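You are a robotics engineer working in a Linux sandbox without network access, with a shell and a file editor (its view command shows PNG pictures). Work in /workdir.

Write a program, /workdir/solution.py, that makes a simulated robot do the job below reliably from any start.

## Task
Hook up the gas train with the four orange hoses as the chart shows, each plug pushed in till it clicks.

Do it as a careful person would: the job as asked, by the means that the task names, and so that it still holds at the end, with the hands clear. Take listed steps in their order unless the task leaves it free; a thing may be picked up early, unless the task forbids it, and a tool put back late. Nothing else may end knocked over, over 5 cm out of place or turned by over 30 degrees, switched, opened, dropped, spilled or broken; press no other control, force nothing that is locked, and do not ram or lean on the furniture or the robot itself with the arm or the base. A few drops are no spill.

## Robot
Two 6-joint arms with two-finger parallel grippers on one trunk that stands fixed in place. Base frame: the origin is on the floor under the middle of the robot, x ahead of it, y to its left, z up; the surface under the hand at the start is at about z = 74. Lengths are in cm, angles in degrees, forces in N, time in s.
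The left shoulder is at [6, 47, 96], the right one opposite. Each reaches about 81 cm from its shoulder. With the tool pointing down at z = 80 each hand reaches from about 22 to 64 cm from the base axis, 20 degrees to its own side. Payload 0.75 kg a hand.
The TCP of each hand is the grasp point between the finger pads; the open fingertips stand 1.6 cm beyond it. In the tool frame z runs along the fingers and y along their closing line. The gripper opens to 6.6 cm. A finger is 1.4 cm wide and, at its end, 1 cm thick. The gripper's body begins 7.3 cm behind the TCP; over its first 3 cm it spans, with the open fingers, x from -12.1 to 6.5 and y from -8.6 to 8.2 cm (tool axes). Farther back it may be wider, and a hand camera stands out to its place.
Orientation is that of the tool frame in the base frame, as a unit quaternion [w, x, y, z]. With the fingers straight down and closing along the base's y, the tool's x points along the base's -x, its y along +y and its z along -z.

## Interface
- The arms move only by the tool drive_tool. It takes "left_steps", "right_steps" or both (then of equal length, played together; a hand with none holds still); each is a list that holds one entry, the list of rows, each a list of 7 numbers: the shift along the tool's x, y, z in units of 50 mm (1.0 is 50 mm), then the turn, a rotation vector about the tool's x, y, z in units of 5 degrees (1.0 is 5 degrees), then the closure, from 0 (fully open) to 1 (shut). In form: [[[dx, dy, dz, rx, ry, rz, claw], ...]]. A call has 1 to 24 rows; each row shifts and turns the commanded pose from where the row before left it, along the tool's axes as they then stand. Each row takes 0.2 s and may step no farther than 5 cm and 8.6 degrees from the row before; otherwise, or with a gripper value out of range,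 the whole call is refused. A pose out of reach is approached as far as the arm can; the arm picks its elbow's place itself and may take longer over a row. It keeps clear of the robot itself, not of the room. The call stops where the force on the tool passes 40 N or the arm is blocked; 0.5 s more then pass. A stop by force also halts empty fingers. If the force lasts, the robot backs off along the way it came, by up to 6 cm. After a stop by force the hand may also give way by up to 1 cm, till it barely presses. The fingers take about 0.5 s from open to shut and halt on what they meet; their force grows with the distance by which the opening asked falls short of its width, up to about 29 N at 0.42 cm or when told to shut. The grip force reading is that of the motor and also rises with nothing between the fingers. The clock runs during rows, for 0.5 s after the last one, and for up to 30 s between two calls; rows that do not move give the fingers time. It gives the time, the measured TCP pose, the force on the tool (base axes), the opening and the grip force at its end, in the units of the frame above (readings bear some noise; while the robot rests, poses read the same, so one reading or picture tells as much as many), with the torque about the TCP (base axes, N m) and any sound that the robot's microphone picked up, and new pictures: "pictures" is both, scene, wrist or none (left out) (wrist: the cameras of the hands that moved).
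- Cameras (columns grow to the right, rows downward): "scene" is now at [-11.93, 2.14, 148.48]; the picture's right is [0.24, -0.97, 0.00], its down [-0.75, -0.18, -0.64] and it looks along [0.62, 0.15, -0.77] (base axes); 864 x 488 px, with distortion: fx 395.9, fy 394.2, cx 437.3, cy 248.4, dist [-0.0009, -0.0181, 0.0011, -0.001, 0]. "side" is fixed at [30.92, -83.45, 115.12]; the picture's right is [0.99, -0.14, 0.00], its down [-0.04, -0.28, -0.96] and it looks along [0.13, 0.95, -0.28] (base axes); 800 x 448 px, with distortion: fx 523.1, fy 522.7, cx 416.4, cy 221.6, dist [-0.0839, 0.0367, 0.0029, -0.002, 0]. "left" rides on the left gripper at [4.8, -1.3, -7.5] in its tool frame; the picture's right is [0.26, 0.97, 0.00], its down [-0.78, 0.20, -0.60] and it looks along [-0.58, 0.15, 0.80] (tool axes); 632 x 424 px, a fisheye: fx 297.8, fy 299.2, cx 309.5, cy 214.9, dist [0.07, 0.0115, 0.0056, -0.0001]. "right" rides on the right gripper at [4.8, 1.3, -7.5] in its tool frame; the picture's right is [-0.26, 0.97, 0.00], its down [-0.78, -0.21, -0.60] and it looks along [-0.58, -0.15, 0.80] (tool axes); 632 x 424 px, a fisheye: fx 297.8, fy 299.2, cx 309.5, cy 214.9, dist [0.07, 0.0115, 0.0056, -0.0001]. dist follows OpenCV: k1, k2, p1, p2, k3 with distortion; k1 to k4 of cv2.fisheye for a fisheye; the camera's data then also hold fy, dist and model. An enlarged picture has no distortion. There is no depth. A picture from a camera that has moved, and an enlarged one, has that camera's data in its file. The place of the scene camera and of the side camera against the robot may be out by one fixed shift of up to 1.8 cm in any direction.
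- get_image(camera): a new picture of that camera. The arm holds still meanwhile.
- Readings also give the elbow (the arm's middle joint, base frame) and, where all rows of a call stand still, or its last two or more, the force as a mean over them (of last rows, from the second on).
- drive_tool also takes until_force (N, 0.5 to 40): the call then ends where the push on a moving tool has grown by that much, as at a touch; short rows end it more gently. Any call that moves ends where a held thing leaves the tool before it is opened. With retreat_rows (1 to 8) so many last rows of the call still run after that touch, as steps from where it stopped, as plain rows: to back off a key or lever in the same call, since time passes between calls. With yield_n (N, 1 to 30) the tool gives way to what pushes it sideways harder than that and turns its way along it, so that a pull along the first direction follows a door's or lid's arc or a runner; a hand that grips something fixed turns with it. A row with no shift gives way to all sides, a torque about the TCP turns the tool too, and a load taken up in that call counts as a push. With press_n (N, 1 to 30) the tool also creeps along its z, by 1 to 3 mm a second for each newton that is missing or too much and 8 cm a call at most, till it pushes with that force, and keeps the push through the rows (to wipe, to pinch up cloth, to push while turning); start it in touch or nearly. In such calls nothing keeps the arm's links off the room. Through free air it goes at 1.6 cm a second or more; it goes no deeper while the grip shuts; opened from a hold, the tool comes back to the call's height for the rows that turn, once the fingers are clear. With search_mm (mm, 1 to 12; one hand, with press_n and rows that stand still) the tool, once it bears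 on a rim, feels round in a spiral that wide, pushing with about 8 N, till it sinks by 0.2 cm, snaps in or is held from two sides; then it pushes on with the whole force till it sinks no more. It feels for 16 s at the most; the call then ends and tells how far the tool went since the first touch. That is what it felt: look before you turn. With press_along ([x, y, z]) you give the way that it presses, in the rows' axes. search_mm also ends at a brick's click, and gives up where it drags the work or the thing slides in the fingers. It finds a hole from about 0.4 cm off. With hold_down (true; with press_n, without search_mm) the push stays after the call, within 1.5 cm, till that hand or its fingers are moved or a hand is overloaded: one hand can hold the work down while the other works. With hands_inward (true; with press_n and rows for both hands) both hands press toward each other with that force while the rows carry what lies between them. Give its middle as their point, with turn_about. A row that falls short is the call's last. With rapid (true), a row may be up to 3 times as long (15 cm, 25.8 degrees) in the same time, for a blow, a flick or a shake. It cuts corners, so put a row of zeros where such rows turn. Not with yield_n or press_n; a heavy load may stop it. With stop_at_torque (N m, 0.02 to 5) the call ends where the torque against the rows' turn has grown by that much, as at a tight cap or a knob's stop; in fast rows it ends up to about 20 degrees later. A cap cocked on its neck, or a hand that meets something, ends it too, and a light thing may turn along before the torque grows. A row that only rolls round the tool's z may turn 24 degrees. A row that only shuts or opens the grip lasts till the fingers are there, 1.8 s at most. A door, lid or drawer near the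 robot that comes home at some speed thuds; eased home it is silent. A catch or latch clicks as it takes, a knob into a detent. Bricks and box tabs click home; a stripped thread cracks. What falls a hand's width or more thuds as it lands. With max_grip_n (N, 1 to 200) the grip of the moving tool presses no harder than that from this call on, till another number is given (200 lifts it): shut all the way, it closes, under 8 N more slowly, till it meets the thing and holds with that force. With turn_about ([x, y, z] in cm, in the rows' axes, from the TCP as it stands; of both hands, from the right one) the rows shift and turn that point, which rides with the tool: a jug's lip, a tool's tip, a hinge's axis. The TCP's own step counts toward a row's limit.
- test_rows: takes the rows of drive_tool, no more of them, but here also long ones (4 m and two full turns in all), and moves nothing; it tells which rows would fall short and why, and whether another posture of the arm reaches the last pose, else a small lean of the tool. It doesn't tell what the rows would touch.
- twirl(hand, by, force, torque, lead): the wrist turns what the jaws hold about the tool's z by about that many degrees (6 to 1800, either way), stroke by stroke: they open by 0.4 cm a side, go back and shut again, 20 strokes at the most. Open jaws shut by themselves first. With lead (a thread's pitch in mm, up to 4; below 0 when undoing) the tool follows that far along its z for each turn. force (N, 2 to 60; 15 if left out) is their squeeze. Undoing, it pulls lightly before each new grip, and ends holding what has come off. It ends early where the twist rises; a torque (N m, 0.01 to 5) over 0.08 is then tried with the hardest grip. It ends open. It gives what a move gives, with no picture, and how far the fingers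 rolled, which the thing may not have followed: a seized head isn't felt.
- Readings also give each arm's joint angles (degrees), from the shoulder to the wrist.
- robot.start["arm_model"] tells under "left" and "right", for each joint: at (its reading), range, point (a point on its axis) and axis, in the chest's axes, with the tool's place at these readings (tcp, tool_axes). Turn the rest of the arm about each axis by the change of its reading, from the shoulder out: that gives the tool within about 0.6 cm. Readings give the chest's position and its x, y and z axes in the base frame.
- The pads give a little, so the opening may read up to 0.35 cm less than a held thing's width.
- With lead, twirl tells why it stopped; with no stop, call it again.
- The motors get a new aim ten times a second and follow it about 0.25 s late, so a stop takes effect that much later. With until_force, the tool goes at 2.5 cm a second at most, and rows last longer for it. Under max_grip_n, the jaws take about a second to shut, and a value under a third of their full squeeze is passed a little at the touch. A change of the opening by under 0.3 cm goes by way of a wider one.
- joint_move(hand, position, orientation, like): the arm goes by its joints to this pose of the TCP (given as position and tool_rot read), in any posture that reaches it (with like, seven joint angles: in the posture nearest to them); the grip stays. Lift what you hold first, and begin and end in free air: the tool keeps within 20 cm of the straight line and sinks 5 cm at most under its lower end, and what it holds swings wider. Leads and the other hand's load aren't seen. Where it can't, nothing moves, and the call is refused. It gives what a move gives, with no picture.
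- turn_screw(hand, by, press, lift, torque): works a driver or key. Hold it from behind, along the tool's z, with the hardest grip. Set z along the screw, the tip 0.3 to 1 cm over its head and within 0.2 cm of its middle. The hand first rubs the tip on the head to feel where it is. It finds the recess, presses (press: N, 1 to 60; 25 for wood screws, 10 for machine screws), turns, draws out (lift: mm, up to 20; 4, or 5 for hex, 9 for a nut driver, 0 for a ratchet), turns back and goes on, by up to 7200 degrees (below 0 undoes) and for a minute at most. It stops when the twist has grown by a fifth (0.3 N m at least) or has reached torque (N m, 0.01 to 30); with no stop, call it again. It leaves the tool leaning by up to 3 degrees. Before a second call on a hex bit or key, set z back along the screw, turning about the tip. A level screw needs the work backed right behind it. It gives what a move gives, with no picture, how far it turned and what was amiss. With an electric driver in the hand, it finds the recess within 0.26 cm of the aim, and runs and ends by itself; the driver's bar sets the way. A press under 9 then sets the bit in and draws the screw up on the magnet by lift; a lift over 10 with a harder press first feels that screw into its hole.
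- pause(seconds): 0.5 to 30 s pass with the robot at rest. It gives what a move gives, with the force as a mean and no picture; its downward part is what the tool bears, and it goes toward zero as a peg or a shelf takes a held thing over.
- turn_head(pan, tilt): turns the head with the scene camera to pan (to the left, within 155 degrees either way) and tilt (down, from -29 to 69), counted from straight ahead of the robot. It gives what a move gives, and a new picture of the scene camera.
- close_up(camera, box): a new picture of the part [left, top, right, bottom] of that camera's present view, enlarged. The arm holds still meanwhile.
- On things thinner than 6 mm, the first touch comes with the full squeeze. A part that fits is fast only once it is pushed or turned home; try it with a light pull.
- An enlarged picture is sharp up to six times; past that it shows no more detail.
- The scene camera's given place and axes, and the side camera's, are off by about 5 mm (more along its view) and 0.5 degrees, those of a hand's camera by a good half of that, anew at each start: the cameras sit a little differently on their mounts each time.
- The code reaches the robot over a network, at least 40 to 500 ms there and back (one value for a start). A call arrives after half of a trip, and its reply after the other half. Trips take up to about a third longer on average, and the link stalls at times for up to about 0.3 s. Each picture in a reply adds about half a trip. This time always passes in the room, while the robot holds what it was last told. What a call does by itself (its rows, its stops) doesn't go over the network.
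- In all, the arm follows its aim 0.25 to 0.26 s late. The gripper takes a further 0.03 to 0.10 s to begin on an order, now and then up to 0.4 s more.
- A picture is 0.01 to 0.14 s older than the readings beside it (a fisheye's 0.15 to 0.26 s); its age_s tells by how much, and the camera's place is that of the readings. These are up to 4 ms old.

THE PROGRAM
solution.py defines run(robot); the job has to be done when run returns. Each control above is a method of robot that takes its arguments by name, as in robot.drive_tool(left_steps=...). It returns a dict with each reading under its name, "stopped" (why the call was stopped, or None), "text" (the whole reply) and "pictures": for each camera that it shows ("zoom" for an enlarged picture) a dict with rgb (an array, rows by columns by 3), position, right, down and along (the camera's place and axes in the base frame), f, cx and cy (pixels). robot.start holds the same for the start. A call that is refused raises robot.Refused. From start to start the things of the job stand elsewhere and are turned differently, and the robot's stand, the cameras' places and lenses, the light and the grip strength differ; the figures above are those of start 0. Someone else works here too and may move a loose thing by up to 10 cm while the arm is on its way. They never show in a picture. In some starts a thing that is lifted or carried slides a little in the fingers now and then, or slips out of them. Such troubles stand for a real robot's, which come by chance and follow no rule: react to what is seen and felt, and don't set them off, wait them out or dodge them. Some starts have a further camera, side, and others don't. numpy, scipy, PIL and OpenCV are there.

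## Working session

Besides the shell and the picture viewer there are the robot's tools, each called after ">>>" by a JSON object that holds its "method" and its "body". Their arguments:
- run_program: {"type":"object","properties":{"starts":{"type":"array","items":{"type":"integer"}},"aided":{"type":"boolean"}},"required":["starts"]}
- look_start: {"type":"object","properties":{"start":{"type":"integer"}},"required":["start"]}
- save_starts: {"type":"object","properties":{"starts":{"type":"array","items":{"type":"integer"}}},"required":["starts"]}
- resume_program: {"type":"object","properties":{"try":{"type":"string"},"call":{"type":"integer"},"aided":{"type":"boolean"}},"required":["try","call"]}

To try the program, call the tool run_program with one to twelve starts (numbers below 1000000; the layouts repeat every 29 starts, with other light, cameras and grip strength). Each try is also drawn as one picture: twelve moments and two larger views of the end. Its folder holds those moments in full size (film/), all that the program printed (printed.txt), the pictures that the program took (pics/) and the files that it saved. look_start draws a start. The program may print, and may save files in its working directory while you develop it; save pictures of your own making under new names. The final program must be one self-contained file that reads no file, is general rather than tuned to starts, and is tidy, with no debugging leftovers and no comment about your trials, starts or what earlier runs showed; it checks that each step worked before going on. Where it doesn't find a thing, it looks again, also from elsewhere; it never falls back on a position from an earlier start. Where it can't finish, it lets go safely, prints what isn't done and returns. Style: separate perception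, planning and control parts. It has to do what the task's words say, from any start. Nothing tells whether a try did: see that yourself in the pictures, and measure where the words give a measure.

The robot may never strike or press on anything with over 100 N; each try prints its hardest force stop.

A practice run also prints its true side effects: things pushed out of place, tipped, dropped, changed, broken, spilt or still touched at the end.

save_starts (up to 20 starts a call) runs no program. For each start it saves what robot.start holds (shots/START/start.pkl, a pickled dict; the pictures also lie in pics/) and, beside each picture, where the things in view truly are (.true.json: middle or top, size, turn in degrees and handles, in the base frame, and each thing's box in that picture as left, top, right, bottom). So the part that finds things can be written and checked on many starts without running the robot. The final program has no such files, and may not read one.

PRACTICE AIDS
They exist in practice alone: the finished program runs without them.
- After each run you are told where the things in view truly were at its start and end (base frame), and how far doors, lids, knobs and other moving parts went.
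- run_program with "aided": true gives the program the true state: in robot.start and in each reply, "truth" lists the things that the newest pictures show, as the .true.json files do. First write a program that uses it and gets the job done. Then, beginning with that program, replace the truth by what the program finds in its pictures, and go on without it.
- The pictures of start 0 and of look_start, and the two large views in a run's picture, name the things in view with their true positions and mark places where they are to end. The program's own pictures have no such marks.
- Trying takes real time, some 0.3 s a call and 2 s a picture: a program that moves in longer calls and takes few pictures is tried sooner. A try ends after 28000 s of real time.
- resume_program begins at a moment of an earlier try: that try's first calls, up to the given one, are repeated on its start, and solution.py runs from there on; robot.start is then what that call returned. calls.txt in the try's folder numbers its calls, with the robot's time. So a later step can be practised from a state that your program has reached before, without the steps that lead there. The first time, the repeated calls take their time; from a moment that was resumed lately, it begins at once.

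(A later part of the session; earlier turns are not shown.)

```bash
cd /workdir && cat src/40_plan.py
```

```text
# ----------------------------------------------------------------------------
# Planning: the arms' kinematics
# ----------------------------------------------------------------------------
UPPER_ARM, UPPER_ARM_BEND, FOREARM, HAND_LENGTH = 30.59, 11.31, 30.0, 19.97
# The six joints that move. The wrist keeps to one side of its straight posture.
JOINT_RANGES = np.array([[-175, 175], [-104, 70], [24, 178], [-175, 175], [10, 126], [-175, 175]], float)
JOINT_STIFFNESS = np.array([6.0, 6.0, 6.0, 1.0, 1.5, 1.0])  # N m per degree
X_AXIS, Y_AXIS = np.eye(3)[:2]
TOOL_ON_WRIST = turn(Y_AXIS, 90)
POINTING_DOWN = turn(Y_AXIS, 180)


def shoulder(hand):
    return np.array([6.0, 47.0 * SIDE[hand], 96.0])


def forward(hand, q):
    """The tool's pose at these joint angles."""
    sign = -SIDE[hand]
    base = turn(UP, sign * q[0])
    forearm = base @ turn(Y_AXIS, q[1] + q[2] - 90)
    wrist = shoulder(hand) + base @ turn(Y_AXIS, q[1] + UPPER_ARM_BEND) @ UP * UPPER_ARM + FOREARM * forearm[:, 0]
    axes = forearm @ Rotation.from_euler("XYX", q[3:] * [sign, 1, sign], degrees=True).as_matrix() @ TOOL_ON_WRIST
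    return Pose(wrist + HAND_LENGTH * axes[:, 2], axes)


def inverse(hand, pose):
    """The joint angles for a pose of the tool; beyond reach, those of the stretched arm."""
    sign = -SIDE[hand]
    wrist = pose.along(-HAND_LENGTH) - shoulder(hand)
    span = np.linalg.norm(wrist)
    rise = np.degrees(np.arcsin(wrist[2] / span))
    upper, lower = (np.degrees(np.arccos(np.clip((a * a + span ** 2 - b * b) / (2 * a * span), -1, 1)))
                    for a, b in ((UPPER_ARM, FOREARM), (FOREARM, UPPER_ARM)))
    lift, pitch = 90 - rise - upper - UPPER_ARM_BEND, lower - rise
    m = (turn(UP, heading_of(wrist)) @ turn(Y_AXIS, pitch)).T @ pose.axes @ TOOL_ON_WRIST.T
    roll, bend, twist = np.degrees([np.arctan2(m[1, 0], -m[2, 0]), np.arccos(np.clip(m[0, 0], -1, 1)),
                                    np.arctan2(m[0, 1], m[0, 2])])
    return np.array([sign * heading_of(wrist), lift, pitch + 90 - lift, sign * roll, bend, sign * twist])


def joint_room(hand, poses):
    """The least that any joint has left of its range in these poses."""
    q = np.array([inverse(hand, pose) for pose in poses])
    return np.minimum(q - JOINT_RANGES[:, 0], JOINT_RANGES[:, 1] - q).min()


def within_reach(hand, pose):
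    """The pose, drawn toward the shoulder if the arm can't stretch so far, or so far so low."""
    wrist = pose.along(-HAND_LENGTH) - shoulder(hand)
    bend = max(7.0, angle_between(wrist, UP) - UPPER_ARM_BEND - JOINT_RANGES[1, 1] + 2.0)
    reach = (UPPER_ARM + FOREARM) * np.cos(np.radians(bend))
    return pose.shifted(-shortfall(reach, np.linalg.norm(wrist)) * unit(wrist))


def is_rolled_over(hand, pose):
    """Whether the hand faces so far inward that its wrist must roll the other way round."""
    return inverse(hand, pose)[3] > 30.0


def jacobian(hand, q):
    """How far the TCP moves for a degree of each joint."""
    here = forward(hand, q).point
    return np.array([forward(hand, q + step).point - here for step in 0.01 * np.eye(6)]).T / 0.01


def joint_path(hand, start, goal, count=12):
    a, b = inverse(hand, start), inverse(hand, goal)
    return [forward(hand, a + share * (b - a)) for share in np.linspace(0, 1, count + 1)[1:-1]] + [goal]


# ----------------------------------------------------------------------------
# Planning: what is in the way
# ----------------------------------------------------------------------------
FULL_OPENING, FINGERTIP = 6.6, 1.6


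def finger_points(opening):
    """The fingers are wedges."""
    return np.array([(side * min(0.7 + 0.28 * back, 2.5), hand * (opening / 2 + thick * min(0.1 + 0.47 * back, 2.6)),
                      FINGERTIP - back)
                     for back in (0.0, 1.0, 2.0, 3.2, 4.3, 5.4, 7.0, 8.5)
                     for side in (-1, 0, 1) for hand in (-1, 1) for thick in (0, 1)])


BODY_POINTS = np.array([*itertools.product((-1.8, 1.8), np.linspace(-7.8, 7.8, 9), (-7.0, -9.7)),
                        *itertools.product((4.0, 6.3), (-2.2, 2.2), (-7.0, -9.0)),
                        *itertools.product((-7.5, -12.1), (-2.2, 2.2), (-8.9, -13.2)),
                        *itertools.product((-3.0, 3.0), (-3.0, 3.0), (-14.0, -18.0, -22.0))])


def hanging_hose(start, outward, rise, length):
    """The centre line and the plug of a hose that leaves a fixed place so many degrees above level."""
    angles = np.radians(np.linspace(0.5, 75, 150))
    places = -FERRULE_END * np.array([np.sin(angles), np.cos(angles)])
    tips, line, count = angles, [places], int(length / 0.25)
    for _ in range(count):
        angles = angles + places[0] / HOSE_BEND ** 2 * length / count
        places = places + np.array([np.sin(angles), np.cos(angles)]) * length / count
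        line.append(places)
    k = np.argmax(angles > np.radians(90 + rise))
    plane = np.array([-heading_vector(outward), UP])
    line = np.array(line)[::-1, :, k] @ plane
    nose = -np.array([np.sin(tips[k]), np.cos(tips[k])]) @ plane
    return line - line[0] + start, Pose(start - line[0], frame_along(nose, heading_vector(outward)))


class Rack:
    """The row of ports, and the plugs that sit in them."""

    def __init__(self, ports):
        self.ports = ports
        self.plugged = set()

    @property
    def frame(self):
        """At the first port's foot: x away from the robot, y to the left."""
        left = unit((self.ports[0] - self.ports[-1]) * [1, 1, 0])
        return Pose(self.ports[0] * [1, 1, 0], np.stack([np.cross(left, UP), left, UP], -1))

    @property
    def x(self):
        return self.ports[:, 0].mean()

    @property
    def forecourt(self):
        """Two corners of the part of the bench where hoses may lie."""
        return (12.0, -52.0), (self.x - BASE_HALF_DEPTH + 1.0, 52.0)

    def is_behind(self, hose):
        """Whether the hose lies before the rack's base, whose dark labels look much like plugs."""
        return self.frame.local([plug.point for plug in hose.plugs])[:, 0].mean() < -BASE_HALF_DEPTH - 0.6

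    def clearance(self, points, stand_slack=0.0):
        """How far the nearest of the points is from the rack, its hoses and the robot's stand."""
        x, y, z = self.frame.local(points).T
        gaps = [np.maximum(points[:, 0] - STAND_FRONT, z - STAND_Z) + stand_slack,
                np.max([np.abs(x) - BASE_HALF_DEPTH, y - BASE_OVERHANG, -y - PORT_OFFSETS[-1] - BASE_OVERHANG,
                        z - BASE_Z], 0)]
        posts = [(offset, 0.0, PORT_R, PORT_Z + 7.0 * (k in self.plugged)) for k, offset in enumerate(PORT_OFFSETS)]
        for offset, before, radius, top in (*VESSELS, *posts):
            gaps.append(np.maximum(np.hypot(x + before, y + offset) - radius, z - top))
        return np.min(gaps)

    def room(self, pose, opening):
        return self.clearance(pose.world(np.concatenate([finger_points(opening), BODY_POINTS])))


def shortfall(value, wanted):
    return max(0.0, wanted - value)


def parked(hand):
    return Pose([28.0, 43.0 * SIDE[hand], 104.0], POINTING_DOWN)


def surveying(hand):
    """From here the hand's camera looks down on the strip of bench beside the robot's stand."""
    return Pose([32.0, 8.0 * SIDE[hand], 103.0], turn(Y_AXIS, 20.0) @ POINTING_DOWN)


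def route(hand, rack, start, goal, opening, hoses=()):
    """A path between two poses that keeps off the rack, the bench and hoses in the air."""
    outline = np.concatenate([finger_points(opening)[::5], BODY_POINTS])

    def aside(pose, back, height):
        x, y, z = pose.point
        return Pose([min(x, rack.x - back), y, max(z, height)], pose.axes)

    def cost(pose):
        points = pose.world(outline)
        return (shortfall(rack.clearance(points), 3.0) ** 2 + shortfall(points[:, 2].min(), BENCH_Z + 4.0) ** 2
                + 0.5 * shortfall(distances(points, hoses).min(), 4.0) ** 2)

    choices = [[]]
    for back, height in ((12, 88), (12, 97), (21, 92), (21, 100)):
        first, last = aside(start, back, height), aside(goal, back, height)
        choices += [[first], [last], [first, last]]
    paths = []
    for between in choices:
        if not between or joint_room(hand, between) > 2:
            stops = [start, *between, goal]
            path = [pose for a, b in zip(stops, stops[1:]) for pose in joint_path(hand, a, b, 8)]
            steps = np.linalg.norm(np.diff([start.point] + [pose.point for pose in path], axis=0), axis=1)
            paths.append((steps @ (0.3 + np.array([cost(pose) for pose in path])) + len(between), path))
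    return min(paths, key=lambda option: option[0])[1]


# ----------------------------------------------------------------------------
# Planning: grasps
# ----------------------------------------------------------------------------
# A plug is taken from behind and aside, so that the hand's camera sees its nose and the port.
GRIP_ANGLE = 60.0
NOSE_IN_TOOL = turn(Y_AXIS, GRIP_ANGLE) @ UP
AHEAD_IN_TOOL = turn(Y_AXIS, GRIP_ANGLE - 90) @ UP
GRIPPED_PLUG = Pose(0.75 * NOSE_IN_TOOL + 0.25 * AHEAD_IN_TOOL, frame_along(NOSE_IN_TOOL, AHEAD_IN_TOOL))
RELEASE_OPENING, CATCH_OPENING = 2.7, 5.0
# The lifted hose hangs from a hand that is tipped so far toward its long end, and droops in the fingers.
LIFT_TIP, PINCH_DROOP = 30.0, 7.0


def gripping(plug, heading):
    """The tool's pose for taking a plug while it faces this way."""
    return Pose(plug.point, frame_along(plug.axis, heading_vector(heading))) @ GRIPPED_PLUG.inverse()


def sits_well(held, slack=1.0):
    """Whether the fingers have enough of a plug to push it home, and will then be clear of the port."""
    ahead, _, along = GRIPPED_PLUG.local(held.point) / slack
    return -0.55 < ahead < 0.4 and along > -0.3 and angle_between(held.axis, NOSE_IN_TOOL) < 12.0 * slack


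def upright_plug(port, height):
    """A plug with its nose so high over the port."""
    return Pose(port + (height + NOSE_END) * UP, POINTING_DOWN)


def over_port(held, mouth, heading, height):
    """The tool's pose that stands the held plug on the port's axis, its nose so high over the mouth."""
    axes = gripping(upright_plug(mouth.point, 0.0), heading).axes
    axes = turn_onto(axes @ held.axis, -mouth.axis) @ axes
    return Pose(mouth.along(height) - axes @ held.along(NOSE_END), axes)


def pinching(spot, heading, tip, lean):
    """The tool's pose on a hose that runs on along the heading: tipped toward that end, leaning aside."""
    axes = turn(UP, heading) @ turn(X_AXIS, lean) @ turn(Y_AXIS, -tip) @ POINTING_DOWN
    return Pose(spot, axes).backed(FINGERTIP - HOSE_R)


def cheapest(options):
    """Of options that begin with their cost, the one of least cost; None if there is none."""
    return min(options, key=lambda option: option[0], default=None)


def port_headings(hand, rack, port, held=GRIPPED_PLUG, spare=5.0):
    """The ways that this hand can face with a plug in this port, each with a cost."""
    options = []
    for heading in range(-60, 61, 5):
        seated, over = (over_port(held, Pose(rack.ports[port], np.eye(3)), heading, height) for height in (-1.2, 4.5))
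        joints = joint_room(hand, [seated, over, over.backed(4.0), seated.backed(7.0)])
        room = rack.room(seated.shifted(1.5 * UP), RELEASE_OPENING)
        if joints > spare and room > 0.2 and not is_rolled_over(hand, seated):
            options.append((shortfall(joints, 25) / 6 + 4 * shortfall(room, 1.0), heading))
    return options


def port_heading(hand, rack, port, wanted, held=GRIPPED_PLUG):
    """The cost of plugging this port with this hand, and the way to face for it."""
    return cheapest([(cost + abs(heading - wanted) / 20, heading)
                     for cost, heading in port_headings(hand, rack, port, held)])


def watching(plug, heading):
    """The tool's pose for finding a plug that should hang about there."""
    return gripping(plug, heading).backed(11.0).shifted(-1.0 * UP)


def catch_room(hand, rack, poses):
    """What the joints have left in these poses, and how far the open hand keeps from everything."""
    low = min(pose.world(BODY_POINTS)[:, 2].min() for pose in poses) - BENCH_Z
    return joint_room(hand, poses), min(low + 0.5, *(rack.room(pose, CATCH_OPENING) for pose in poses))


def catch_heading(hand, rack, plug, hose_heading, wanted):
    """The cost of taking a hanging plug with this hand, and the way to face for it."""
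    options = []
    for heading in range(-50, 51, 5):
        pose = gripping(plug, heading)
        joints, room = catch_room(hand, rack, [pose, pose.backed(4.5), watching(plug, heading)])
        if joints > 4 and room > 1.0 and abs(wrap(hose_heading - heading)) < 135 and not is_rolled_over(hand, pose):
            options.append((abs(heading - wanted) / 20 + shortfall(joints, 25) / 6 + shortfall(room, 3.0), heading))
    return cheapest(options)


def catching(hand, rack, plug, heading):
    """The tool's pose on a hanging plug, leaning with it as far as there is room."""
    options = []
    for lean in (1.0, 0.75, 0.5, 0.25, 0.0):
        pose = gripping(Pose(plug.point, frame_along(lean * plug.axis - (1 - lean) * UP, X_AXIS)), heading)
        joints, room = catch_room(hand, rack, [pose, pose.backed(4.5)])
        options.append((shortfall(joints, 3.0) + shortfall(room, 0.6) - 0.01 * lean, pose))
    return cheapest(options)[1]


def with_room(rack, pose):
    """The pose, raised as far as the open hand needs to clear the robot's stand."""
    while rack.room(pose, FULL_OPENING) < 1.0:
        pose = pose.shifted(0.5 * UP)
    return pose


class Pinch:
    """Where and how a hand takes a hose from the bench."""

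    def __init__(self, hand, hose, index, tip, lean, opening):
        self.hand, self.hose, self.tip, self.lean, self.opening = hand, hose, tip, lean, opening
        self.piece, self.spot = hose.line[max(index - 4, 0):index + 5], hose.line[index]
        self.long_end = HOSE_LENGTH - TRACE_STEP * index
        self.heading = heading_of(hose.line[index + 2] - hose.line[index - 2])

    def pose(self, spot):
        """The fingertips touch the bench. A leaning hand's lower finger sticks there, so it is set near the hose."""
        pose = pinching(spot, self.heading, self.tip, self.lean)
        closing = pose.axes[:, 1]
        pose = pose.shifted(np.clip(4 * closing[2], -1, 1) * (self.opening / 2 - 0.95) * closing)
        return pose.backed((pose.world(finger_points(self.opening))[:, 2].min() - BENCH_Z) / pose.axis[2])

    def lookout(self, farther=0.0):
        """From here the hand's camera sees the plug beside the spot."""
        return self.pose(self.hose.plugs[0].along(0.3 + farther)).backed(14.0)

    def cost(self, rack, failed):
        """How awkward the hand's pose is; None if it can't be taken."""
        pose = self.pose(self.spot)
        joints = joint_room(self.hand, [pose, self.lookout()])
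        if joints < 4:
            return None
        body = np.concatenate([pose.backed(back).world(BODY_POINTS) for back in (-0.3, 2.0, 4.0, 6.0, 8.0)])
        fingers = rack.clearance(pose.world(finger_points(self.opening))) + 0.7
        if min(rack.clearance(body) - 0.4, fingers) < 0:
            return None
        room = min(rack.clearance(body, stand_slack=0.8) - 0.4, fingers)
        # Beside its plug a hose stands a little off the bench, where a leaning hand takes it best.
        leaning = abs(self.lean / 18) ** 3 * np.interp(HOSE_LENGTH - self.long_end, (1.5, 4.5), (1.0, 2.0))
        repeats = sum(0.7 for pinch in failed if pinch.hand == self.hand and pinch.lean == self.lean
                      and np.linalg.norm(pinch.spot - self.spot) < 6.0)
        return self.tip / 30 + leaning + repeats + shortfall(joints, 15) / 8 + 1.4 * shortfall(room, 2.1) ** 2


def plan_pinch(hand, rack, hoses, failed, farthest=9.5):
    """The cost of the best pinch that this hand can make within so far of a plug, and that pinch."""
    options, shunned = [], [pinch.spot for pinch in failed if pinch.hand == hand]
    for whole in hoses:
        for hose in whole.from_each_end():
            others = [point for other in hoses if other is not whole for point in other.line]
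            others += [point for other in hoses for plug in other.plugs if plug is not hose.plugs[0]
                       for point in plug.world(inside(0.9, -1.2, 0.0, 1.2, 1.8))]
            for index in range(3, min(int(farthest / TRACE_STEP) + 1, len(hose.line) - 4), 2):
                free = distances(hose.line[index - 1:index + 2], others).min() - HOSE_R
                base = (4 * shortfall(0.25, whole.covered) + 3 * (len(whole.plugs) < 2) + 2 * shortfall(free, 2.4) ** 2
                        + 0.15 * abs(TRACE_STEP * index - 4)
                        + sum(1.5 for spot in shunned if np.linalg.norm(spot - hose.line[index]) < 1.5))
                if options and base > cheapest(options)[0]:
                    continue
                gap = min(free, rack.clearance(hose.line[index:index + 1], stand_slack=9.0) - 1.2)
                for tip, lean in itertools.product((0, 15, 30), (0, -8, 8, -13, 13, -20, 20, -26, 26)):
                    pinch = Pinch(hand, hose, index, tip, lean, np.clip(2 * (gap - 1.2), 1.9, 2.8))
                    if (cost := pinch.cost(rack, failed)) is not None:
                        options.append((base + cost, pinch))
    return cheapest(options)


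def plan_fetch(rack, hoses, failed):
    """Any pinch at all, for a hose that must first be laid in a better place."""
    best = cheapest(filter(None, (plan_pinch(hand, rack, hoses, failed, HOSE_LENGTH / 2) for hand in HANDS)))


class LinkPlan:
    """How one link is begun: the hand that plugs its first port, the way it faces, and the way
    that the hose then arches from it, forward of the rack and toward the second port."""

    def __init__(self, link, hand, heading, pinch):
        self.link, self.hand, self.heading, self.pinch = link, hand, heading, pinch
        self.first, self.second = link if hand == "left" else link[::-1]
        self.arch = -SIDE[hand] * min(132.0, 125.0 - SIDE[hand] * heading)


def plan_link(rack, links, hoses, failed_pinches, failed_plans):
    """The easiest link to begin, mindful of what has failed."""
    pinches = {hand: plan_pinch(hand, rack, hoses, failed_pinches) for hand in HANDS}
    options = []
    for link, hand in itertools.product(links, HANDS):
        pinch = pinches[OTHER[hand]]
        repeats = sum(plan.link == link and plan.hand == hand for plan in failed_plans)
        for cost, heading in port_headings(hand, rack, link[hand == "right"]) if pinch else ():
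            inward = -SIDE[hand] * heading
            cost += abs(inward - 20) / 20 + shortfall(inward, -5) / 5 + 0.2 * links.index(link) + 0.5 * repeats
            options.append((cost + pinch[0], LinkPlan(link, hand, heading, pinch[1])))
    best = cheapest(options)


def plan_handover(rack, plan):
    """The lifting hand's pose from which the far plug hangs before the other hand, and that plug."""
    place = np.array([rack.x - 14.0, 3.5 * SIDE[plan.hand], 89.0])
    rise = LIFT_TIP - plan.pinch.tip - PINCH_DROOP
    line, plug = hanging_hose(np.zeros(3), plan.arch + 180, rise, plan.pinch.long_end)
    shift = place - plug.point
    return pinching(shift, plan.arch + 180, LIFT_TIP, 0.0), line + shift, plug.shifted(shift)


def dangling(rack, port, arch):
    """The centre line and the free plug of a hose that sits in a port and arches this way."""
    return hanging_hose(rack.ports[port] + (HEX_END - FERRULE_END) * UP, arch, 90, HOSE_LENGTH)


def handiest_arch(rack):
    """From this arch the free plug dangles well clear of both the rack and the robot's stand."""
    return 125.0 + 1.6 * (rack.x - 42.5)


def plan_second_plug(rack, first, second, arch, wanted=0.0):
    """The hand that takes a dangling plug to its port, and the ways it faces at the plug and the port."""
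    plug, options = dangling(rack, first, arch)[1], []
    for hand in HANDS:
        plugging = port_heading(hand, rack, second, wanted)
        catching = plugging and catch_heading(hand, rack, plug, arch + 180, plugging[1])
        if catching:
            options.append((plugging[0] + catching[0], hand, catching[1], plugging[1]))
    best = cheapest(options)
    return best and best[1:]


def plan_swing(rack, first, second, arch, extra):
    """The hand that takes a seated plug, and the ways it faces before and after it has turned the
    hose forward. Some extra turn makes up for a plug that rolls in the fingers."""
    turns = [wrap(goal - arch) for goal in (handiest_arch(rack), -handiest_arch(rack))
             if plan_second_plug(rack, first, second, goal)]
    options = []
    for hand in HANDS:
        headings = {heading: cost for cost, heading in port_headings(hand, rack, first, spare=9.0)}
        for start, end, wanted in itertools.product(headings, headings, turns):
            clear = 180 - abs(wrap(arch - start))
            if start != end and clear > 15 and all(heading in headings for heading in range(*sorted((start, end)), 5)):
                miss = abs(end - start - wanted - np.copysign(extra, wanted))
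                cost = miss / 5 + shortfall(clear, 45) / 5 + headings[start] + 0.5 * headings[end]
                options.append((cost, hand, start, end))
    best = cheapest(options)
    return best and best[1:]


def way_down(hand, rack, hoses, tip, inward):
    """The path on which a hand lays its hose along the middle of the bench, beside the other hoses.
    It is tipped so far at first, and the hose leaves it so many degrees from straight ahead."""
    side, lying = SIDE[hand], [point for hose in hoses for point in hose.line]
    middle = max(side * rack.ports[:, 1].mean(), 0.0)
    lanes = {x: np.array([(x, (middle + y) * side, BENCH_Z) for y in range(-16, 15, 2)])
             for x in np.maximum(rack.x - np.array([16.0, 19.5, 23.0]), STAND_FRONT + 10.0)}
    x = max(lanes, key=lambda x: np.minimum(distances(lanes[x], lying), 4.0).mean())
    return [pinching(np.array([x, (middle + y) * side, z]), -inward * side, tip - less, 0.0)
            for y, z, less in ((2.0, 96.0, 0.0), (5.0, 86.0, 0.0), (12.0, BENCH_Z + 2.0, 15.0))]
```

```bash
cd /workdir && cat src/10_rack.py src/20_bench.py src/50_control.py
```

```text
# ----------------------------------------------------------------------------
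# Perception: the rack
# ----------------------------------------------------------------------------
def colour_masks(rgb):
    r, g, b = np.moveaxis(np.asarray(rgb, np.float32), -1, 0)
    return {"red": r > 0.72 * (g + b), "blue": b > 0.7 * (r + g),
            "white": np.min(rgb, -1) > 0.68 * np.max(rgb, -1)}


def colour_name(rgb):
    return next((name for name, shows in colour_masks(rgb).items() if shows), None)


def find_holes(view):
    """The places and colours of open ports: dark holes in coloured tops."""
    step = 0.08
    xs, ys = np.arange(36, 64, step), np.arange(-46, 46, step)
    grid = np.stack(np.meshgrid(xs, ys, [PORT_Z], indexing="ij"), -1)[:, :, 0]
    top = blurred(sample(view.rgb, view.project(grid)), 0.1 / step)
    value = top.max(-1)
    shifts = [np.round(0.75 / step * heading_vector(a)[:2]).astype(int) for a in range(0, 360, 30)]
    ring = np.array([np.roll(value, shift, (0, 1)) for shift in shifts])
    depth = blurred((np.sort(ring, 0)[1] - value) / (ring.mean(0) + 20), 0.08 / step)
    peaks = (depth == ndimage.maximum_filter(depth, int(1.5 / step))) & (depth > 0.2)
    holes = []
    for i, j in np.argwhere(peaks & view.shows(grid, 8)):
        around = np.array([top[(i + a) % len(xs), (j + b) % len(ys)] for a, b in shifts])
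        names = [colour_name(rgb) for rgb in around]
        colour = colour_name(np.median(around, 0))
        if colour and names.count(colour) >= 9:
            holes.append((grid[i, j], colour))
    return holes


def open_ports(view, ports):
    """The ports whose holes show."""
    return {k for place, colour in find_holes(view) for k, port in enumerate(ports)
            if colour == PORTS[k][1] and np.linalg.norm(place - port) < 0.5}


def find_ports(view):
    """The eight ports, left to right: the rack's row, laid through the holes that show."""
    holes = find_holes(view)
    places = np.array([hole[0] for hole in holes]).reshape(-1, 3)
    fits = np.array([[hole[1] == colour for hole in holes] for _, colour in PORTS])
    options = np.argwhere(fits)
    best = []
    for (i, a), (j, b) in itertools.combinations(options, 2):
        span = PORT_OFFSETS[j] - PORT_OFFSETS[i]
        if span < 20:
            continue
        along = (places[b] - places[a]) / span
        if abs(np.linalg.norm(along) - 1) > 0.06 or along[1] > -0.8:
            continue
        row = places[a] + np.outer(PORT_OFFSETS - PORT_OFFSETS[i], along)
        misses = np.linalg.norm(row[:, None] - places, axis=-1) + 9.0 * ~fits
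        matched = [(k, misses[k].argmin()) for k in range(len(PORTS)) if misses[k].min() < 0.4]
        best = max(best, matched, key=len)
    if len(best) < 6:
        return None
    ports, seen = np.array(best).T
    along, first = np.polyfit(PORT_OFFSETS[ports], places[seen], 1)
    return first + np.outer(PORT_OFFSETS, along)


def true_to_scale(view, ports):
    """The row's known length tells how high the camera truly is: its shift, and the ports from there."""
    stretch = np.linalg.norm(ports[-1] - ports[0]) / PORT_OFFSETS[-1]
    rays = (ports - view.pose.point) / stretch
    shift = (PORT_Z - rays[0, 2] - view.pose.point[2]) * UP
    return shift, view.pose.point + shift + rays


# ----------------------------------------------------------------------------
# Perception: hoses that lie on the bench
# ----------------------------------------------------------------------------
TRACE_STEP = 0.5


def orangeness(rgb):
    """1 on a hose, 0 elsewhere. In a glaring picture the red is greater than it reads."""
    r, g, b = np.moveaxis(np.asarray(rgb, np.float32) + 4.0, -1, 0)
    r = r + 4.0 * np.maximum(r - 240.0, 0.0)
    return (np.clip(((r - b) / r - 0.42) / 0.2, 0, 1) * np.clip((0.72 - g / r) / 0.1, 0, 1)
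            * np.clip(((g - b) / r - 0.05) / 0.08, 0, 1))


def greenness(rgb):
    """The bench's colour, alike in light and shade. Glare is taken for the bench."""
    r, g, b = np.moveaxis(np.log(np.asarray(rgb, np.float32) + 4.0), -1, 0)
    return np.where(rgb[..., 1] > 245, 0.12, g - (r + b) / 2)


class Hose:
    """A hose on the bench: its centre line from its first plug on, the plugs that show, and
    how strongly the picture says that something lies across it."""

    def __init__(self, line, plugs, covered):
        self.line, self.plugs, self.covered = line, plugs, covered

    def from_each_end(self):
        both = [self, Hose(self.line[::-1], self.plugs[::-1], self.covered)]
        return both[:len(self.plugs)]


class BenchMap:
    """A part of the bench as seen from straight above."""

    STEP = 0.0625

    def __init__(self, view, low, high, level=BENCH_Z + 0.75, hidden=None):
        self.origin = np.array([*low[:2], level])
        xs, ys = (np.arange(a, b, self.STEP) for a, b in zip(low[:2], high[:2]))
        pixels = view.project(np.stack(np.meshgrid(xs, ys, [level], indexing="ij"), -1)[:, :, 0])
        self.seen = np.all((pixels > 0) & (pixels < view.size - 1), -1)
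        if hidden is not None:
            self.seen &= sample(hidden, pixels) == 0
        self.rgb = blurred(sample(view.rgb, pixels), 0.05 / self.STEP)
        self.orange = (orangeness(self.rgb) * self.seen).astype(np.float32)
        near = (blurred(self.orange, 1.5 / self.STEP) > 0.02) & self.seen
        if not near.any():
            near = ~near
        value, green = self.rgb.mean(-1), greenness(self.rgb)
        darker = np.clip((0.9 - value / (np.percentile(value[near], 70) + 1)) / 0.15, 0, 1)
        greyer = np.clip((np.percentile(green[near], 70) - green - 0.03) / 0.05, 0, 1)
        self.dark = (darker * greyer * (1 - self.orange) * self.seen).astype(np.float32)
        self.glow = np.maximum(self.rgb[..., 0] - self.rgb[..., 2], 0) * self.orange
        ridge = blurred(self.glow, 0.12 / self.STEP)
        full = np.percentile(np.append(ridge[self.orange > 0.9], 1.0), 85)
        self.ridge = np.minimum(ridge / full, 1.0).astype(np.float32)

    def at(self, image, points):
        return sample(image, (np.asarray(points)[..., 1::-1] - self.origin[1::-1]) / self.STEP)

    def spots(self, mask, every):
        return np.argwhere(mask[::every, ::every]) * every * self.STEP + self.origin[:2]

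    def plug_score(self, middles, headings):
        nose = np.stack([np.cos(headings), np.sin(headings)], -1)[:, None]
        side = nose[..., ::-1] * [-1, 1]

        def mean(image, alongs, sides):
            a, s = np.array(list(itertools.product(alongs, sides))).T
            return self.at(image, middles[:, None] + a[:, None] * nose + s[:, None] * side).mean(-1)

        lengthwise = np.linspace(-1.1, 1.1, 7)
        body = mean(self.dark, lengthwise, np.linspace(-0.62, 0.62, 5))
        flanks = [mean(self.dark, lengthwise, (s, 1.15 * s)) for s in (-1.15, 1.15)]
        ends = mean(self.dark, (-1.55, 1.55), (-0.65, 0.0, 0.65))
        hose = mean(self.orange, (-2.3, -2.7, -3.1), (-0.35, 0.0, 0.35))
        ferrule = mean(self.orange, (-1.4, -1.7), (-0.2, 0.0, 0.2))
        return body * (1 - 0.25 * sum(flanks) - 0.5 * ends) * np.minimum(hose / 0.55, 1) - 0.4 * ferrule

    def find_plugs(self, least_score=0.45):
        solid = blurred(self.dark, 0.45 / self.STEP) > least_score + 0.15
        beside = ndimage.maximum_filter(self.orange, int(5.5 / self.STEP)) > 0.8
        spots = self.spots(solid & beside, 3)
        if not len(spots):
            return []
        headings = np.radians(np.arange(0, 360, 10))
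        scores = np.array([self.plug_score(spots, np.full(len(spots), h)) for h in headings])
        score, heading = scores.max(0), headings[scores.argmax(0)]
        fine = np.array(list(itertools.product(np.linspace(-0.2, 0.2, 7), np.linspace(-0.2, 0.2, 7),
                                               np.radians(np.arange(-9, 10, 3)))))
        plugs = []
        while score.max() > least_score:
            k = score.argmax()
            tries = np.append(spots[k], heading[k]) + fine
            weights = np.exp(60 * self.plug_score(tries[:, :2], tries[:, 2]).astype(float))
            x, y, h = weights @ tries / weights.sum()
            plugs.append(Pose([x, y, self.origin[2]], frame_along(heading_vector(np.degrees(h)), UP)))
            score[np.linalg.norm(spots - spots[k], axis=1) < 1.45] = 0
        return plugs

    def trace(self, plug, others):
        """Follow the hose from a plug; gives its centre line and the plug at its far end."""
        step, turns = TRACE_STEP, np.radians([-14, -8, -3, 0, 3, 8, 14])
        start = plug.along(FERRULE_END)[:2]
        paths = (start + np.outer(np.linspace(-0.4, 0.4, 5), plug.axes[:2, 1]))[:, None]
        headings, costs = np.full(5, np.radians(heading_of(-plug.axis))), np.zeros(5)
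        best = (np.inf, None, None)
        for count in range(1, int((HOSE_LENGTH + 1.5) / step) + 1):
            parent = np.repeat(np.arange(len(paths)), len(turns))
            bend = np.tile(turns, len(paths))
            headings = headings[parent] + bend
            forward = np.stack([np.cos(headings), np.sin(headings)], -1)
            ends = paths[parent, -1] + step * forward
            costs = costs[parent] + 1 - self.at(self.ridge, ends) + 12 * bend ** 2
            order = np.argsort(costs)
            cells = np.round(np.c_[ends / 0.1, headings / 0.1][order]) @ [4e6, 1e3, 1]
            keep = order[np.sort(np.unique(cells, return_index=True)[1])[:700]]
            paths = np.concatenate([paths[parent[keep]], ends[keep, None]], 1)
            headings, costs, forward = headings[keep], costs[keep], forward[keep]
            short = HOSE_LENGTH - count * step
            if abs(short) < step / 2 and costs[0] + 14 < best[0]:
                best = (costs[0] + 14, paths[0], None)
            for other in others if abs(short) <= 1.5 else ():
                miss = np.linalg.norm(paths[:, -1] - other.along(FERRULE_END)[:2], axis=1)
                total = costs + 4 * miss ** 2 + 20 * (1 - forward @ other.axis[:2]) + short ** 2
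                if total.min() < best[0]:
                    best = (total.min(), paths[total.argmin()], other)
        return best

    def covering(self, line):
        """The deepest dark stroke across the middle of a hose."""
        dense = ndimage.zoom(line, (6, 1), order=1)[8:-8]
        side = unit(np.gradient(dense, axis=0))[:, ::-1] * [-1, 1]
        glow = np.max([self.at(self.glow, dense + s * side) for s in (-0.08, 0.0, 0.08)], 0)
        glow = ndimage.gaussian_filter1d(glow, 0.8)
        return float(np.max(1 - glow / (ndimage.percentile_filter(glow, 70, 90) + 1e-3)))

    def find_hoses(self):
        plugs = self.find_plugs()
        traces = [(*self.trace(p, [q for q in plugs if q is not p]), p) for p in plugs]
        hoses, used = [], set()
        for _, line, far, near in sorted(traces, key=lambda t: t[0]):
            if id(near) in used:
                continue
            ends = [near] if far is None or id(far) in used else [near, far]
            used.update(id(p) for p in ends)
            visible = line[:np.flatnonzero(self.at(self.orange, line) > 0.5).max(initial=6) + 1]
            level = np.full(len(visible), BENCH_Z + HOSE_R)
            hoses.append(Hose(np.c_[visible, level], ends, self.covering(visible)))
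        return hoses

    def matches(self, hoses, plug, reach):
        """The ways of laying hoses that another camera saw on those of this map, by one of their plugs:
        each a misfit from 0 to 1 and a motion."""
        orange = self.spots(self.orange > 0.8, 4)
        lines = np.concatenate([hose.line for hose in hoses])
        for here in self.find_plugs(0.25):
            if np.linalg.norm(here.point - plug.point) < reach and here.axis @ plug.axis > 0.9:
                near = orange[np.linalg.norm(orange - here.point[:2], axis=1) < 12]
                for angle in range(-13, 14):
                    motion = Pose(here.point, turn(UP, angle)) @ Pose(-plug.point, np.eye(3))
                    misses = distances(near, motion.world(lines)[:, :2])
                    yield np.mean(np.clip(misses - 0.35, 0, 1)) + 0.002 * abs(angle), motion

    def snap_to_hose(self, line, reach):
        """The sideways shift that lays a short piece of centre line on the hose, if one is there."""
        side = np.cross(UP, unit(line[-1] - line[0]))
        shifts = np.arange(-reach, reach + 0.01, 0.05)
        widths = np.linspace(-HOSE_R, HOSE_R, 7)
        places = line + (shifts[:, None] + widths)[..., None, None] * side
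        scores = self.at(self.orange, places).mean((1, 2))
        if scores.max() < 0.2:
            return None
        peak = shifts[np.argmax(scores - 0.1 * np.abs(shifts))]
        weights = scores ** 2 * (np.abs(shifts - peak) < 0.5)
        return side * (weights @ shifts) / weights.sum()


def find_arch(view, lines):
    """Of the lines on which a hose may hang, given by name, the one that the picture shows."""
    apart = ndimage.distance_transform_edt(orangeness(blurred(view.rgb, 1.0)) < 0.5).astype(np.float32)
    return min(lines, key=lambda name: np.minimum(
        sample(apart, view.project(lines[name])) / view.scale_at(lines[name]), 3.0).mean())


# ----------------------------------------------------------------------------
# Control
# ----------------------------------------------------------------------------
class Setback(Exception):
    """A step did not work."""


class Rig:
    """The robot, its last readings and its two arms."""

    def __init__(self, robot):
        self.robot, self.reading = robot, robot.start
        self.arms = {hand: Arm(self, hand) for hand in HANDS}
        self.gains = {camera: colour_gains(View(robot.start["pictures"][camera])) for camera in ("scene", *HANDS)}
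        self.clicks = 0

    def call(self, control, **arguments):
        """Use one of the robot's controls, and listen for a plug's click."""
        try:
            reply = getattr(self.robot, control)(**arguments)
        except self.robot.Refused as refusal:
            raise Setback(f"the robot refused: {refusal}") from None
        heard = " ".join(line for line in reply["text"].splitlines() if line.startswith("heard"))
        self.clicks += "snap" in heard or "click" in heard
        if "left_position" in reply:
            self.reading = reply
        return reply

    def drive(self, paths):
        """Send each arm through its poses, a row for each, all at once."""
        count = max(len(path) for path in paths.values())
        for first in range(0, count, 24):
            rows = range(first, min(first + 24, count))
            parts = {arm: [within_reach(arm.hand, path[min(k, len(path) - 1)]) for k in rows]
                     for arm, path in paths.items()}
            self.call("drive_tool", **{f"{arm.hand}_steps": [arm.rows(part)] for arm, part in parts.items()})
            trouble = self.reading["stopped"] or ("out of reach" in self.reading["text"] and "a pose was out of reach")
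            for arm, part in parts.items():
                arm.aim = arm.pose if trouble else part[-1]
            if trouble:
                raise Setback(trouble)

    def move(self, paths, speed=14.0):
        """Move the arms along their waypoints, easing in and out, at a mean speed in cm/s."""
        lengths = {arm: np.cumsum([0.0] + [max(np.linalg.norm(b.point - a.point), a.angle_to(b) / 1.75) + 1e-6
                                           for a, b in zip([arm.aim, *path], path)])
                   for arm, path in paths.items()}
        count = int(max(length[-1] for length in lengths.values()) / (0.2 * speed)) + 2
        shares = (1 - np.cos(np.pi * np.arange(1, count + 1) / count)) / 2
        eased = {}
        for arm, path in paths.items():
            stops = [arm.aim, *path, path[-1]]
            places = np.interp(shares * lengths[arm][-1], lengths[arm], np.arange(len(path) + 1))
            eased[arm] = [stops[int(k)].toward(stops[int(k) + 1], k % 1) for k in places]
        self.drive(eased)

    def enlarged(self, camera, box):
        return View(self.call("close_up", camera=camera, box=box)["pictures"]["zoom"], self.gains[camera])

    def overview(self, points, pan=0.0, tilt=52.0):
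        """An enlarged picture from the head that shows the points."""
        whole = View(self.call("turn_head", pan=pan, tilt=tilt)["pictures"]["scene"])
        return self.enlarged("scene", whole.box(points))


class Arm:
    """One arm: where it is, where it was sent, and its camera."""

    # Fine moves end with the big joints turning the same way each time, so that their friction
    # leaves them equally far behind.
    RUN_UP = np.array([1.0, -2.2, 1.6, 0.0, 0.0, 0.0])

    def __init__(self, rig, hand):
        self.rig, self.hand = rig, hand
        self.aim, self.opening = self.pose, min(self.width, FULL_OPENING)
        view = View(rig.reading["pictures"][hand])
        self.camera = view.placed(self.pose.inverse() @ view.pose)

    def read(self, name):
        return self.rig.reading[f"{self.hand}_{name}"]

    @property
    def pose(self):
        return Pose(self.read("position"), Rotation.from_quat(np.roll(self.read("tool_rot"), -1)).as_matrix())

    @property
    def width(self):
        return self.read("width")

    @property
    def support(self):
        """The upward force on the tool."""
        return self.read("wrist_force")[2]

    @property
    def is_holding(self):
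        return self.opening == 0.0 and self.width > 0.25

    @property
    def is_parked(self):
        return np.linalg.norm(self.aim.point - parked(self.hand).point) < 0.5

    def rows(self, poses):
        claw = 1 - self.opening / FULL_OPENING
        return [[float(v) for v in (*(a.local(b.point) / 5), *(rotation_vector(a.axes.T @ b.axes) / 5), claw)]
                for a, b in zip([self.aim, *poses], poses)]

    def move(self, *path, speed=14.0):
        self.rig.move({self: path}, speed)

    def grip(self, opening, rows=3):
        self.opening = opening
        self.rig.drive({self: [self.aim] * rows})

    def allowing_for_lag(self, goal):
        """Where to aim for the goal, if the arm trails its aim as it does now."""
        pose = self.pose
        return Pose(goal.point + self.aim.point - pose.point, self.aim.axes @ pose.axes.T @ goal.axes)

    def advance(self, goal, speed=6.0):
        """Go to the goal, with the last stretch along the fingers."""
        aim = self.allowing_for_lag(goal)
        ahead = self.aim.local(aim.point)
        run_up = [] if ahead[2] > max(1.5, 2 * np.hypot(*ahead[:2])) else [aim.backed(2.5)]
        self.move(*run_up, aim, speed=speed)
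        if np.linalg.norm(self.read("wrist_force")) > 18.0:
            raise Setback("the hand met something")

    def relax(self, lag):
        """Stop pressing: aim as far off the present pose as the arm trailed in free air."""
        self.move(lag @ self.pose, speed=3.0)

    @property
    def lag(self):
        """What takes the tool's pose to its aim."""
        return self.aim @ self.pose.inverse()

    def turn_joints(self, *targets):
        self.rig.drive({self: [forward(self.hand, q) for q in targets]})

    def settle(self):
        """Come down on the aim after a run-up."""
        self.nudge(np.zeros(3))

    def nudge(self, shift):
        """Shift the tool a little by the three big joints, so that it can be repeated to a millimetre."""
        q = inverse(self.hand, self.aim)
        start = q.copy()
        q[:3] += np.linalg.solve(jacobian(self.hand, q)[:, :3], shift)
        lift = self.RUN_UP * [0, 1, 0, 0, 0, 0]
        self.turn_joints(start + lift, q + self.RUN_UP, q + self.RUN_UP, q + (self.RUN_UP + lift) / 2,
                         q + lift, q + 0.6 * lift, q + 0.3 * lift, q)

    def sink(self, distance):
        """Go down by the shoulder alone."""
        q = inverse(self.hand, self.aim)
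        step = np.array([0, -distance / jacobian(self.hand, q)[2, 1], 0, 0, 0, 0])
        count = int(abs(distance) / 0.25) + 1
        self.turn_joints(*(q + step * k / count for k in range(1, count + 1)))

    def exert(self, force):
        """Add this to the force that the tool exerts, by winding up each joint by its share of the load."""
        q = inverse(self.hand, self.aim)
        torques = np.degrees(force @ jacobian(self.hand, q)) / 100
        count = int(np.linalg.norm(force) / 2.0) + 1
        self.turn_joints(*(q + torques / JOINT_STIFFNESS * k / count for k in range(1, count + 1)))

    def push(self, newtons):
        self.exert(-newtons * UP)

    def give_way(self):
        """Of the load on something fixed that the hand holds, keep only a light push downward."""
        load = np.array(self.read("wrist_force")) - 4.0 * UP
        if np.linalg.norm(load) > 8.0:
            self.exert(load - 3.0 * unit(load))

    def pull_up(self, height):
        """Draw a wedged plug straight out, till the tool is at this height."""
        for _ in range(7):
            if self.pose.point[2] < height:
                self.push(-5.0)

    def picture(self):
        return View(self.rig.call("get_image", camera=self.hand)["pictures"][self.hand], self.rig.gains[self.hand])

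    def enlarged(self, points, reach):
        return self.rig.enlarged(self.hand, self.camera.box(self.pose.local(points), reach))

    def finger_mask(self):
        """The pixels of the hand's camera that its own fingers fill."""
        mask = np.zeros(self.camera.rgb.shape[:2], np.uint8)
        points = finger_points(self.width)
        for finger in (points[points[:, 1] > 0], points[points[:, 1] < 0]):
            cv2.fillConvexPoly(mask, cv2.convexHull(self.camera.project(finger).astype(np.int32)), 255)
        return cv2.dilate(mask, np.ones((15, 15), np.uint8))

    def hides(self, point):
        """Whether the fingers stand between the camera and the point."""
        core = cv2.erode(self.finger_mask(), np.ones((21, 21), np.uint8))
        return sample(core, self.camera.project(self.pose.local(point))) > 0

    def fix_aim(self):
        """Rows are steps from the last aim, which a call that ends early leaves in doubt: set it anew."""
        self.rig.call("joint_move", hand=self.hand, position=self.aim.point.tolist(),
                      orientation=np.roll(Rotation.from_matrix(self.aim.axes).as_quat(), 1).tolist(),
                      like=np.insert(inverse(self.hand, self.aim), 2, 0.0).tolist())
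```

```bash
cd /workdir && cat ed.py show.sh seg.sh devlog.py vr.py; ls runs | tail -15; ls runs/045_start331 | head -20
```

```text
def sub(f,a,b):
    f='/workdir/'+f; s=open(f).read(); assert s.count(a)==1,(f,a,s.count(a)); open(f,'w').write(s.replace(a,b))
def between(f,a,b,new):
    f='/workdir/'+f; s=open(f).read(); i=s.index(a); j=s.index(b,i) if b else len(s); open(f,'w').write(s[:i]+new+s[j:])
#!/bin/sh
for d in "$@"; do echo "--- $d"; grep "PLAN\|Setback\|Not done\|ARCH\|swing\|unplug\|bring_\|stopped\|pop\|thud\|Trace" $d/log.txt | cut -c1-140; grep line_up $d/log.txt | sed 's/.*line_up ((\(.*\)), .*/\1/' | sort | uniq -c | tr '\n' ';'; echo; done
#!/bin/sh
awk -F'[][]' -v a=$2 -v b=$3 '{split($2,x," "); if (x[1]>=a && x[1]<=b) print}' runs/$1/log.txt | cut -c1-${4:-230}


# ---- dev logging ----
import pickle as _pk, time as _tm
np.set_printoptions(precision=2,suppress=True,linewidth=220)
_S={'n':0,'pic':0,'t':0,'truth':[],'rec':[],'last':None}
_LOG=open('log.txt','w'); _print=print
def _p(*a): _print(f"[{_S['n']:3d} {_S['t']:5.0f}s]",*a,file=_LOG,flush=True)
def print(*a): _p(*a); _print(f"[{_S['n']}]",' '.join(map(str,a))[:90])
class _Spy:
    def __init__(s,robot): s._r=robot; s.start=robot.start; s.Refused=robot.Refused
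    def __getattr__(s,name):
        f=getattr(s._r,name)
        def g(**k):
            r=f(**k); _S['n']+=1; _S['t']=r.get('time',_S['t'])
            T=r.get('truth')
            if T and r.get('pictures'): _S['truth']=[t for t in (T['things'] if isinstance(T,dict) else T) if t['name']=='hose plug']
            if name in('drive_tool','joint_move','pause'):
                _S['last']=r
                x=[l for l in r['text'].split('\n') if not l.startswith(('left_','right_','time','chest','head','stops so far')) and 'joints allow' not in l]
                hs=[h for h in HANDS if h+'_steps' in k or k.get('hand')==h]
                _p('   ',' | '.join(f"{h[0]} {np.array(r[h+'_position'])} F{np.round(r[h+'_wrist_force']).astype(int)} w{r[h+'_width']} q{np.round(r[h+'_joint angles']).astype(int)[[0,1,3,4,5,6]]}" for h in hs),x or '')
            return r
        return g
def _near(p):
    if not _S['truth']: return ''
    t=min(_S['truth'],key=lambda t:np.linalg.norm(np.array(t['centre'])-p)); return f"true {t['centre']} yaw {t['yaw']} tilt {t['tilt']}"
def _wrapfit(cls,name):
    f=getattr(cls,name); depth=_S.setdefault('d',[0])
    def g(self,guess,*a,**k):
        depth[0]+=1; t=_tm.process_time(); r=f(self,guess,*a,**k); depth[0]-=1
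        if depth[0]==0:
            _p(cls.__name__,name,'None' if r is None else f"{r.point} {r.axis} s{r.score:.2f} d{r.point-guess.point}",_near(guess.point if r is None else r.point) if cls is PlugFinder else '')
            L=_S['last']
            _S['rec'].append(dict(cls=cls.__name__,fn=name,n=_S['n'],cam=self.view.pose.point,centre=self.view.centre,guess=(guess.point,guess.axes),args=a,colour=getattr(self,'colour',None),res=r and (r.point,r.axes,float(r.score)),truth=_S['truth'],
                 tools={h:(L[h+'_position'],L[h+'_tool_rot'],L[h+'_width']) for h in HANDS}))
            _pk.dump(_S['rec'],open('rec.pkl','wb'))
        return r
    setattr(cls,name,g)
for _c in (PlugFinder,PortFinder):
    for _n in ('find','refine','locate'): _wrapfit(_c,_n)
_pi=PortFinder.__init__
def _pinit(self,view,colour): _pi(self,view,colour); self.colour=colour
PortFinder.__init__=_pinit
def _wrap(cls,name,show=None):
    f=cls.__dict__[name]; st=isinstance(f,staticmethod); f=f.__func__ if st else f
    def g(*a,**k):
        if show is None: _p('==',name,[x for x in a if isinstance(x,(int,float,str))])
        r=f(*a,**k)
        if show: _p(name,show(r,*a))
        return r
    setattr(cls,name,staticmethod(g) if st else g)
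for _n in list(Job.__dict__):
    if _n in ('survey_by_hand','pinch_hose','touch_bench','take_plug','catch_plug','spot_hanging_plug','hand_over','plug_in','recover','finish_link','begin_link','swing_forward','push_home','plug_in_anew','unplug','bring_within_reach'): _wrap(Job,_n)
_ma=BenchMap.matches
def _matches(self,hoses,plug,reach):
    r=list(_ma(self,hoses,plug,reach)); b=cheapest(r); _p('MATCH',b and (round(b[0],2),b[1].world(plug.point)-plug.point,round(heading_of(b[1].axes[:,0])))); return r
BenchMap.matches=_matches
_wrap(BenchMap,'snap_to_hose',lambda r,*a:r)
_wrap(BenchMap,'find_hoses',lambda r,*a:[([p.point[:2].round(1).tolist() for p in h.plugs],round(h.covered,2)) for h in r])
def _sight(r,job,arm,port,held,mouth,*a):
    held,mouth=held.pose,mouth.pose; P=arm.pose@held; n=P.along(NOSE_END)-mouth.point; ah=unit(across(arm.pose.axis,mouth.axis)); B=np.array([ah,np.cross(mouth.axis,ah),mouth.axis])
    return f"nose(ahead,left,up) {B@n} tilt {np.degrees(B@P.axis)[:2].round(0)} held {GRIPPED_PLUG.local(held.point)} {np.degrees(GRIPPED_PLUG.axes.T@held.axis)[:2].round(0)}"
_wrap(Job,'sight',_sight)
_wrap(Job,'inspect_grip',lambda r,arm,h:f"before {GRIPPED_PLUG.local(h.point)} after {GRIPPED_PLUG.local(r.point)} {np.degrees(GRIPPED_PLUG.axes.T@r.axis)[:2].round(0)} w{arm.width}")
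_wrap(Job,'line_up',lambda r,*a:(a[-1],r))
_op=open_ports
def open_ports(*a):
    r=_op(*a); _p('OPEN',sorted(r)); return r
_fa=find_arch
def find_arch(*a):
    r=_fa(*a); _p('ARCH',r); return r
_pl=plan_link
def plan_link(*a):
    t=_tm.process_time(); p=_pl(*a)
    if p: _p('PLAN',p.link,p.hand,'heading',p.heading,'arch',p.arch,'pinch',p.pinch.spot,'long',p.pinch.long_end,'hd',round(p.pinch.heading),'tip',p.pinch.tip,'lean',p.pinch.lean,'open',round(p.pinch.opening,1),'cpu',round(_tm.process_time()-t,1))
    return p
_run=run
def run(robot):
    try: _run(_Spy(robot))
    except Exception as e:
        import traceback; _p(traceback.format_exc()); print('CRASH',repr(e))
# vr.py RUN from to [cols] [scale]: recorded fits drawn on their pictures
from dev import *
import os
d='runs/'+sys.argv[1]; a,b=int(sys.argv[2]),int(sys.argv[3]); ims={}
if os.path.exists('v/a.png'): os.remove('v/a.png')
for r in records(d):
    if a<=r['n']<=b and r['file']:
        ims.setdefault(r['n'],[r['file'],[]])[1].append((plug_outline if r['cls']=='PlugFinder' else port_outline, r['res'] and Pose(*r['res'][:2])))
step=int(sys.argv[6]) if len(sys.argv)>6 else 1
out=[]
for n,(f,fits) in list(ims.items())[::step]:
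    im=draw(View(load(f)),fits); k=520/max(im.shape[:2]); im=cv2.resize(im,None,fx=k,fy=k,interpolation=cv2.INTER_AREA)
    cv2.putText(im,str(n),(5,25),0,0.8,(0,255,255),2); out.append(im)
montage(out,'v/a.png',int(sys.argv[4]) if len(sys.argv)>4 else 3,float(sys.argv[5]) if len(sys.argv)>5 else 1.0)
044_start322
044_start325
044_start330
045_start322
045_start331
045_start332
045_start333
045_start334
045_start335
045_start336
045_start337
045_start338
045_start339
045_start340
045_start341
calls.txt
film
film.png
log.txt
pics
printed.txt
rec.pkl
solution.py
```

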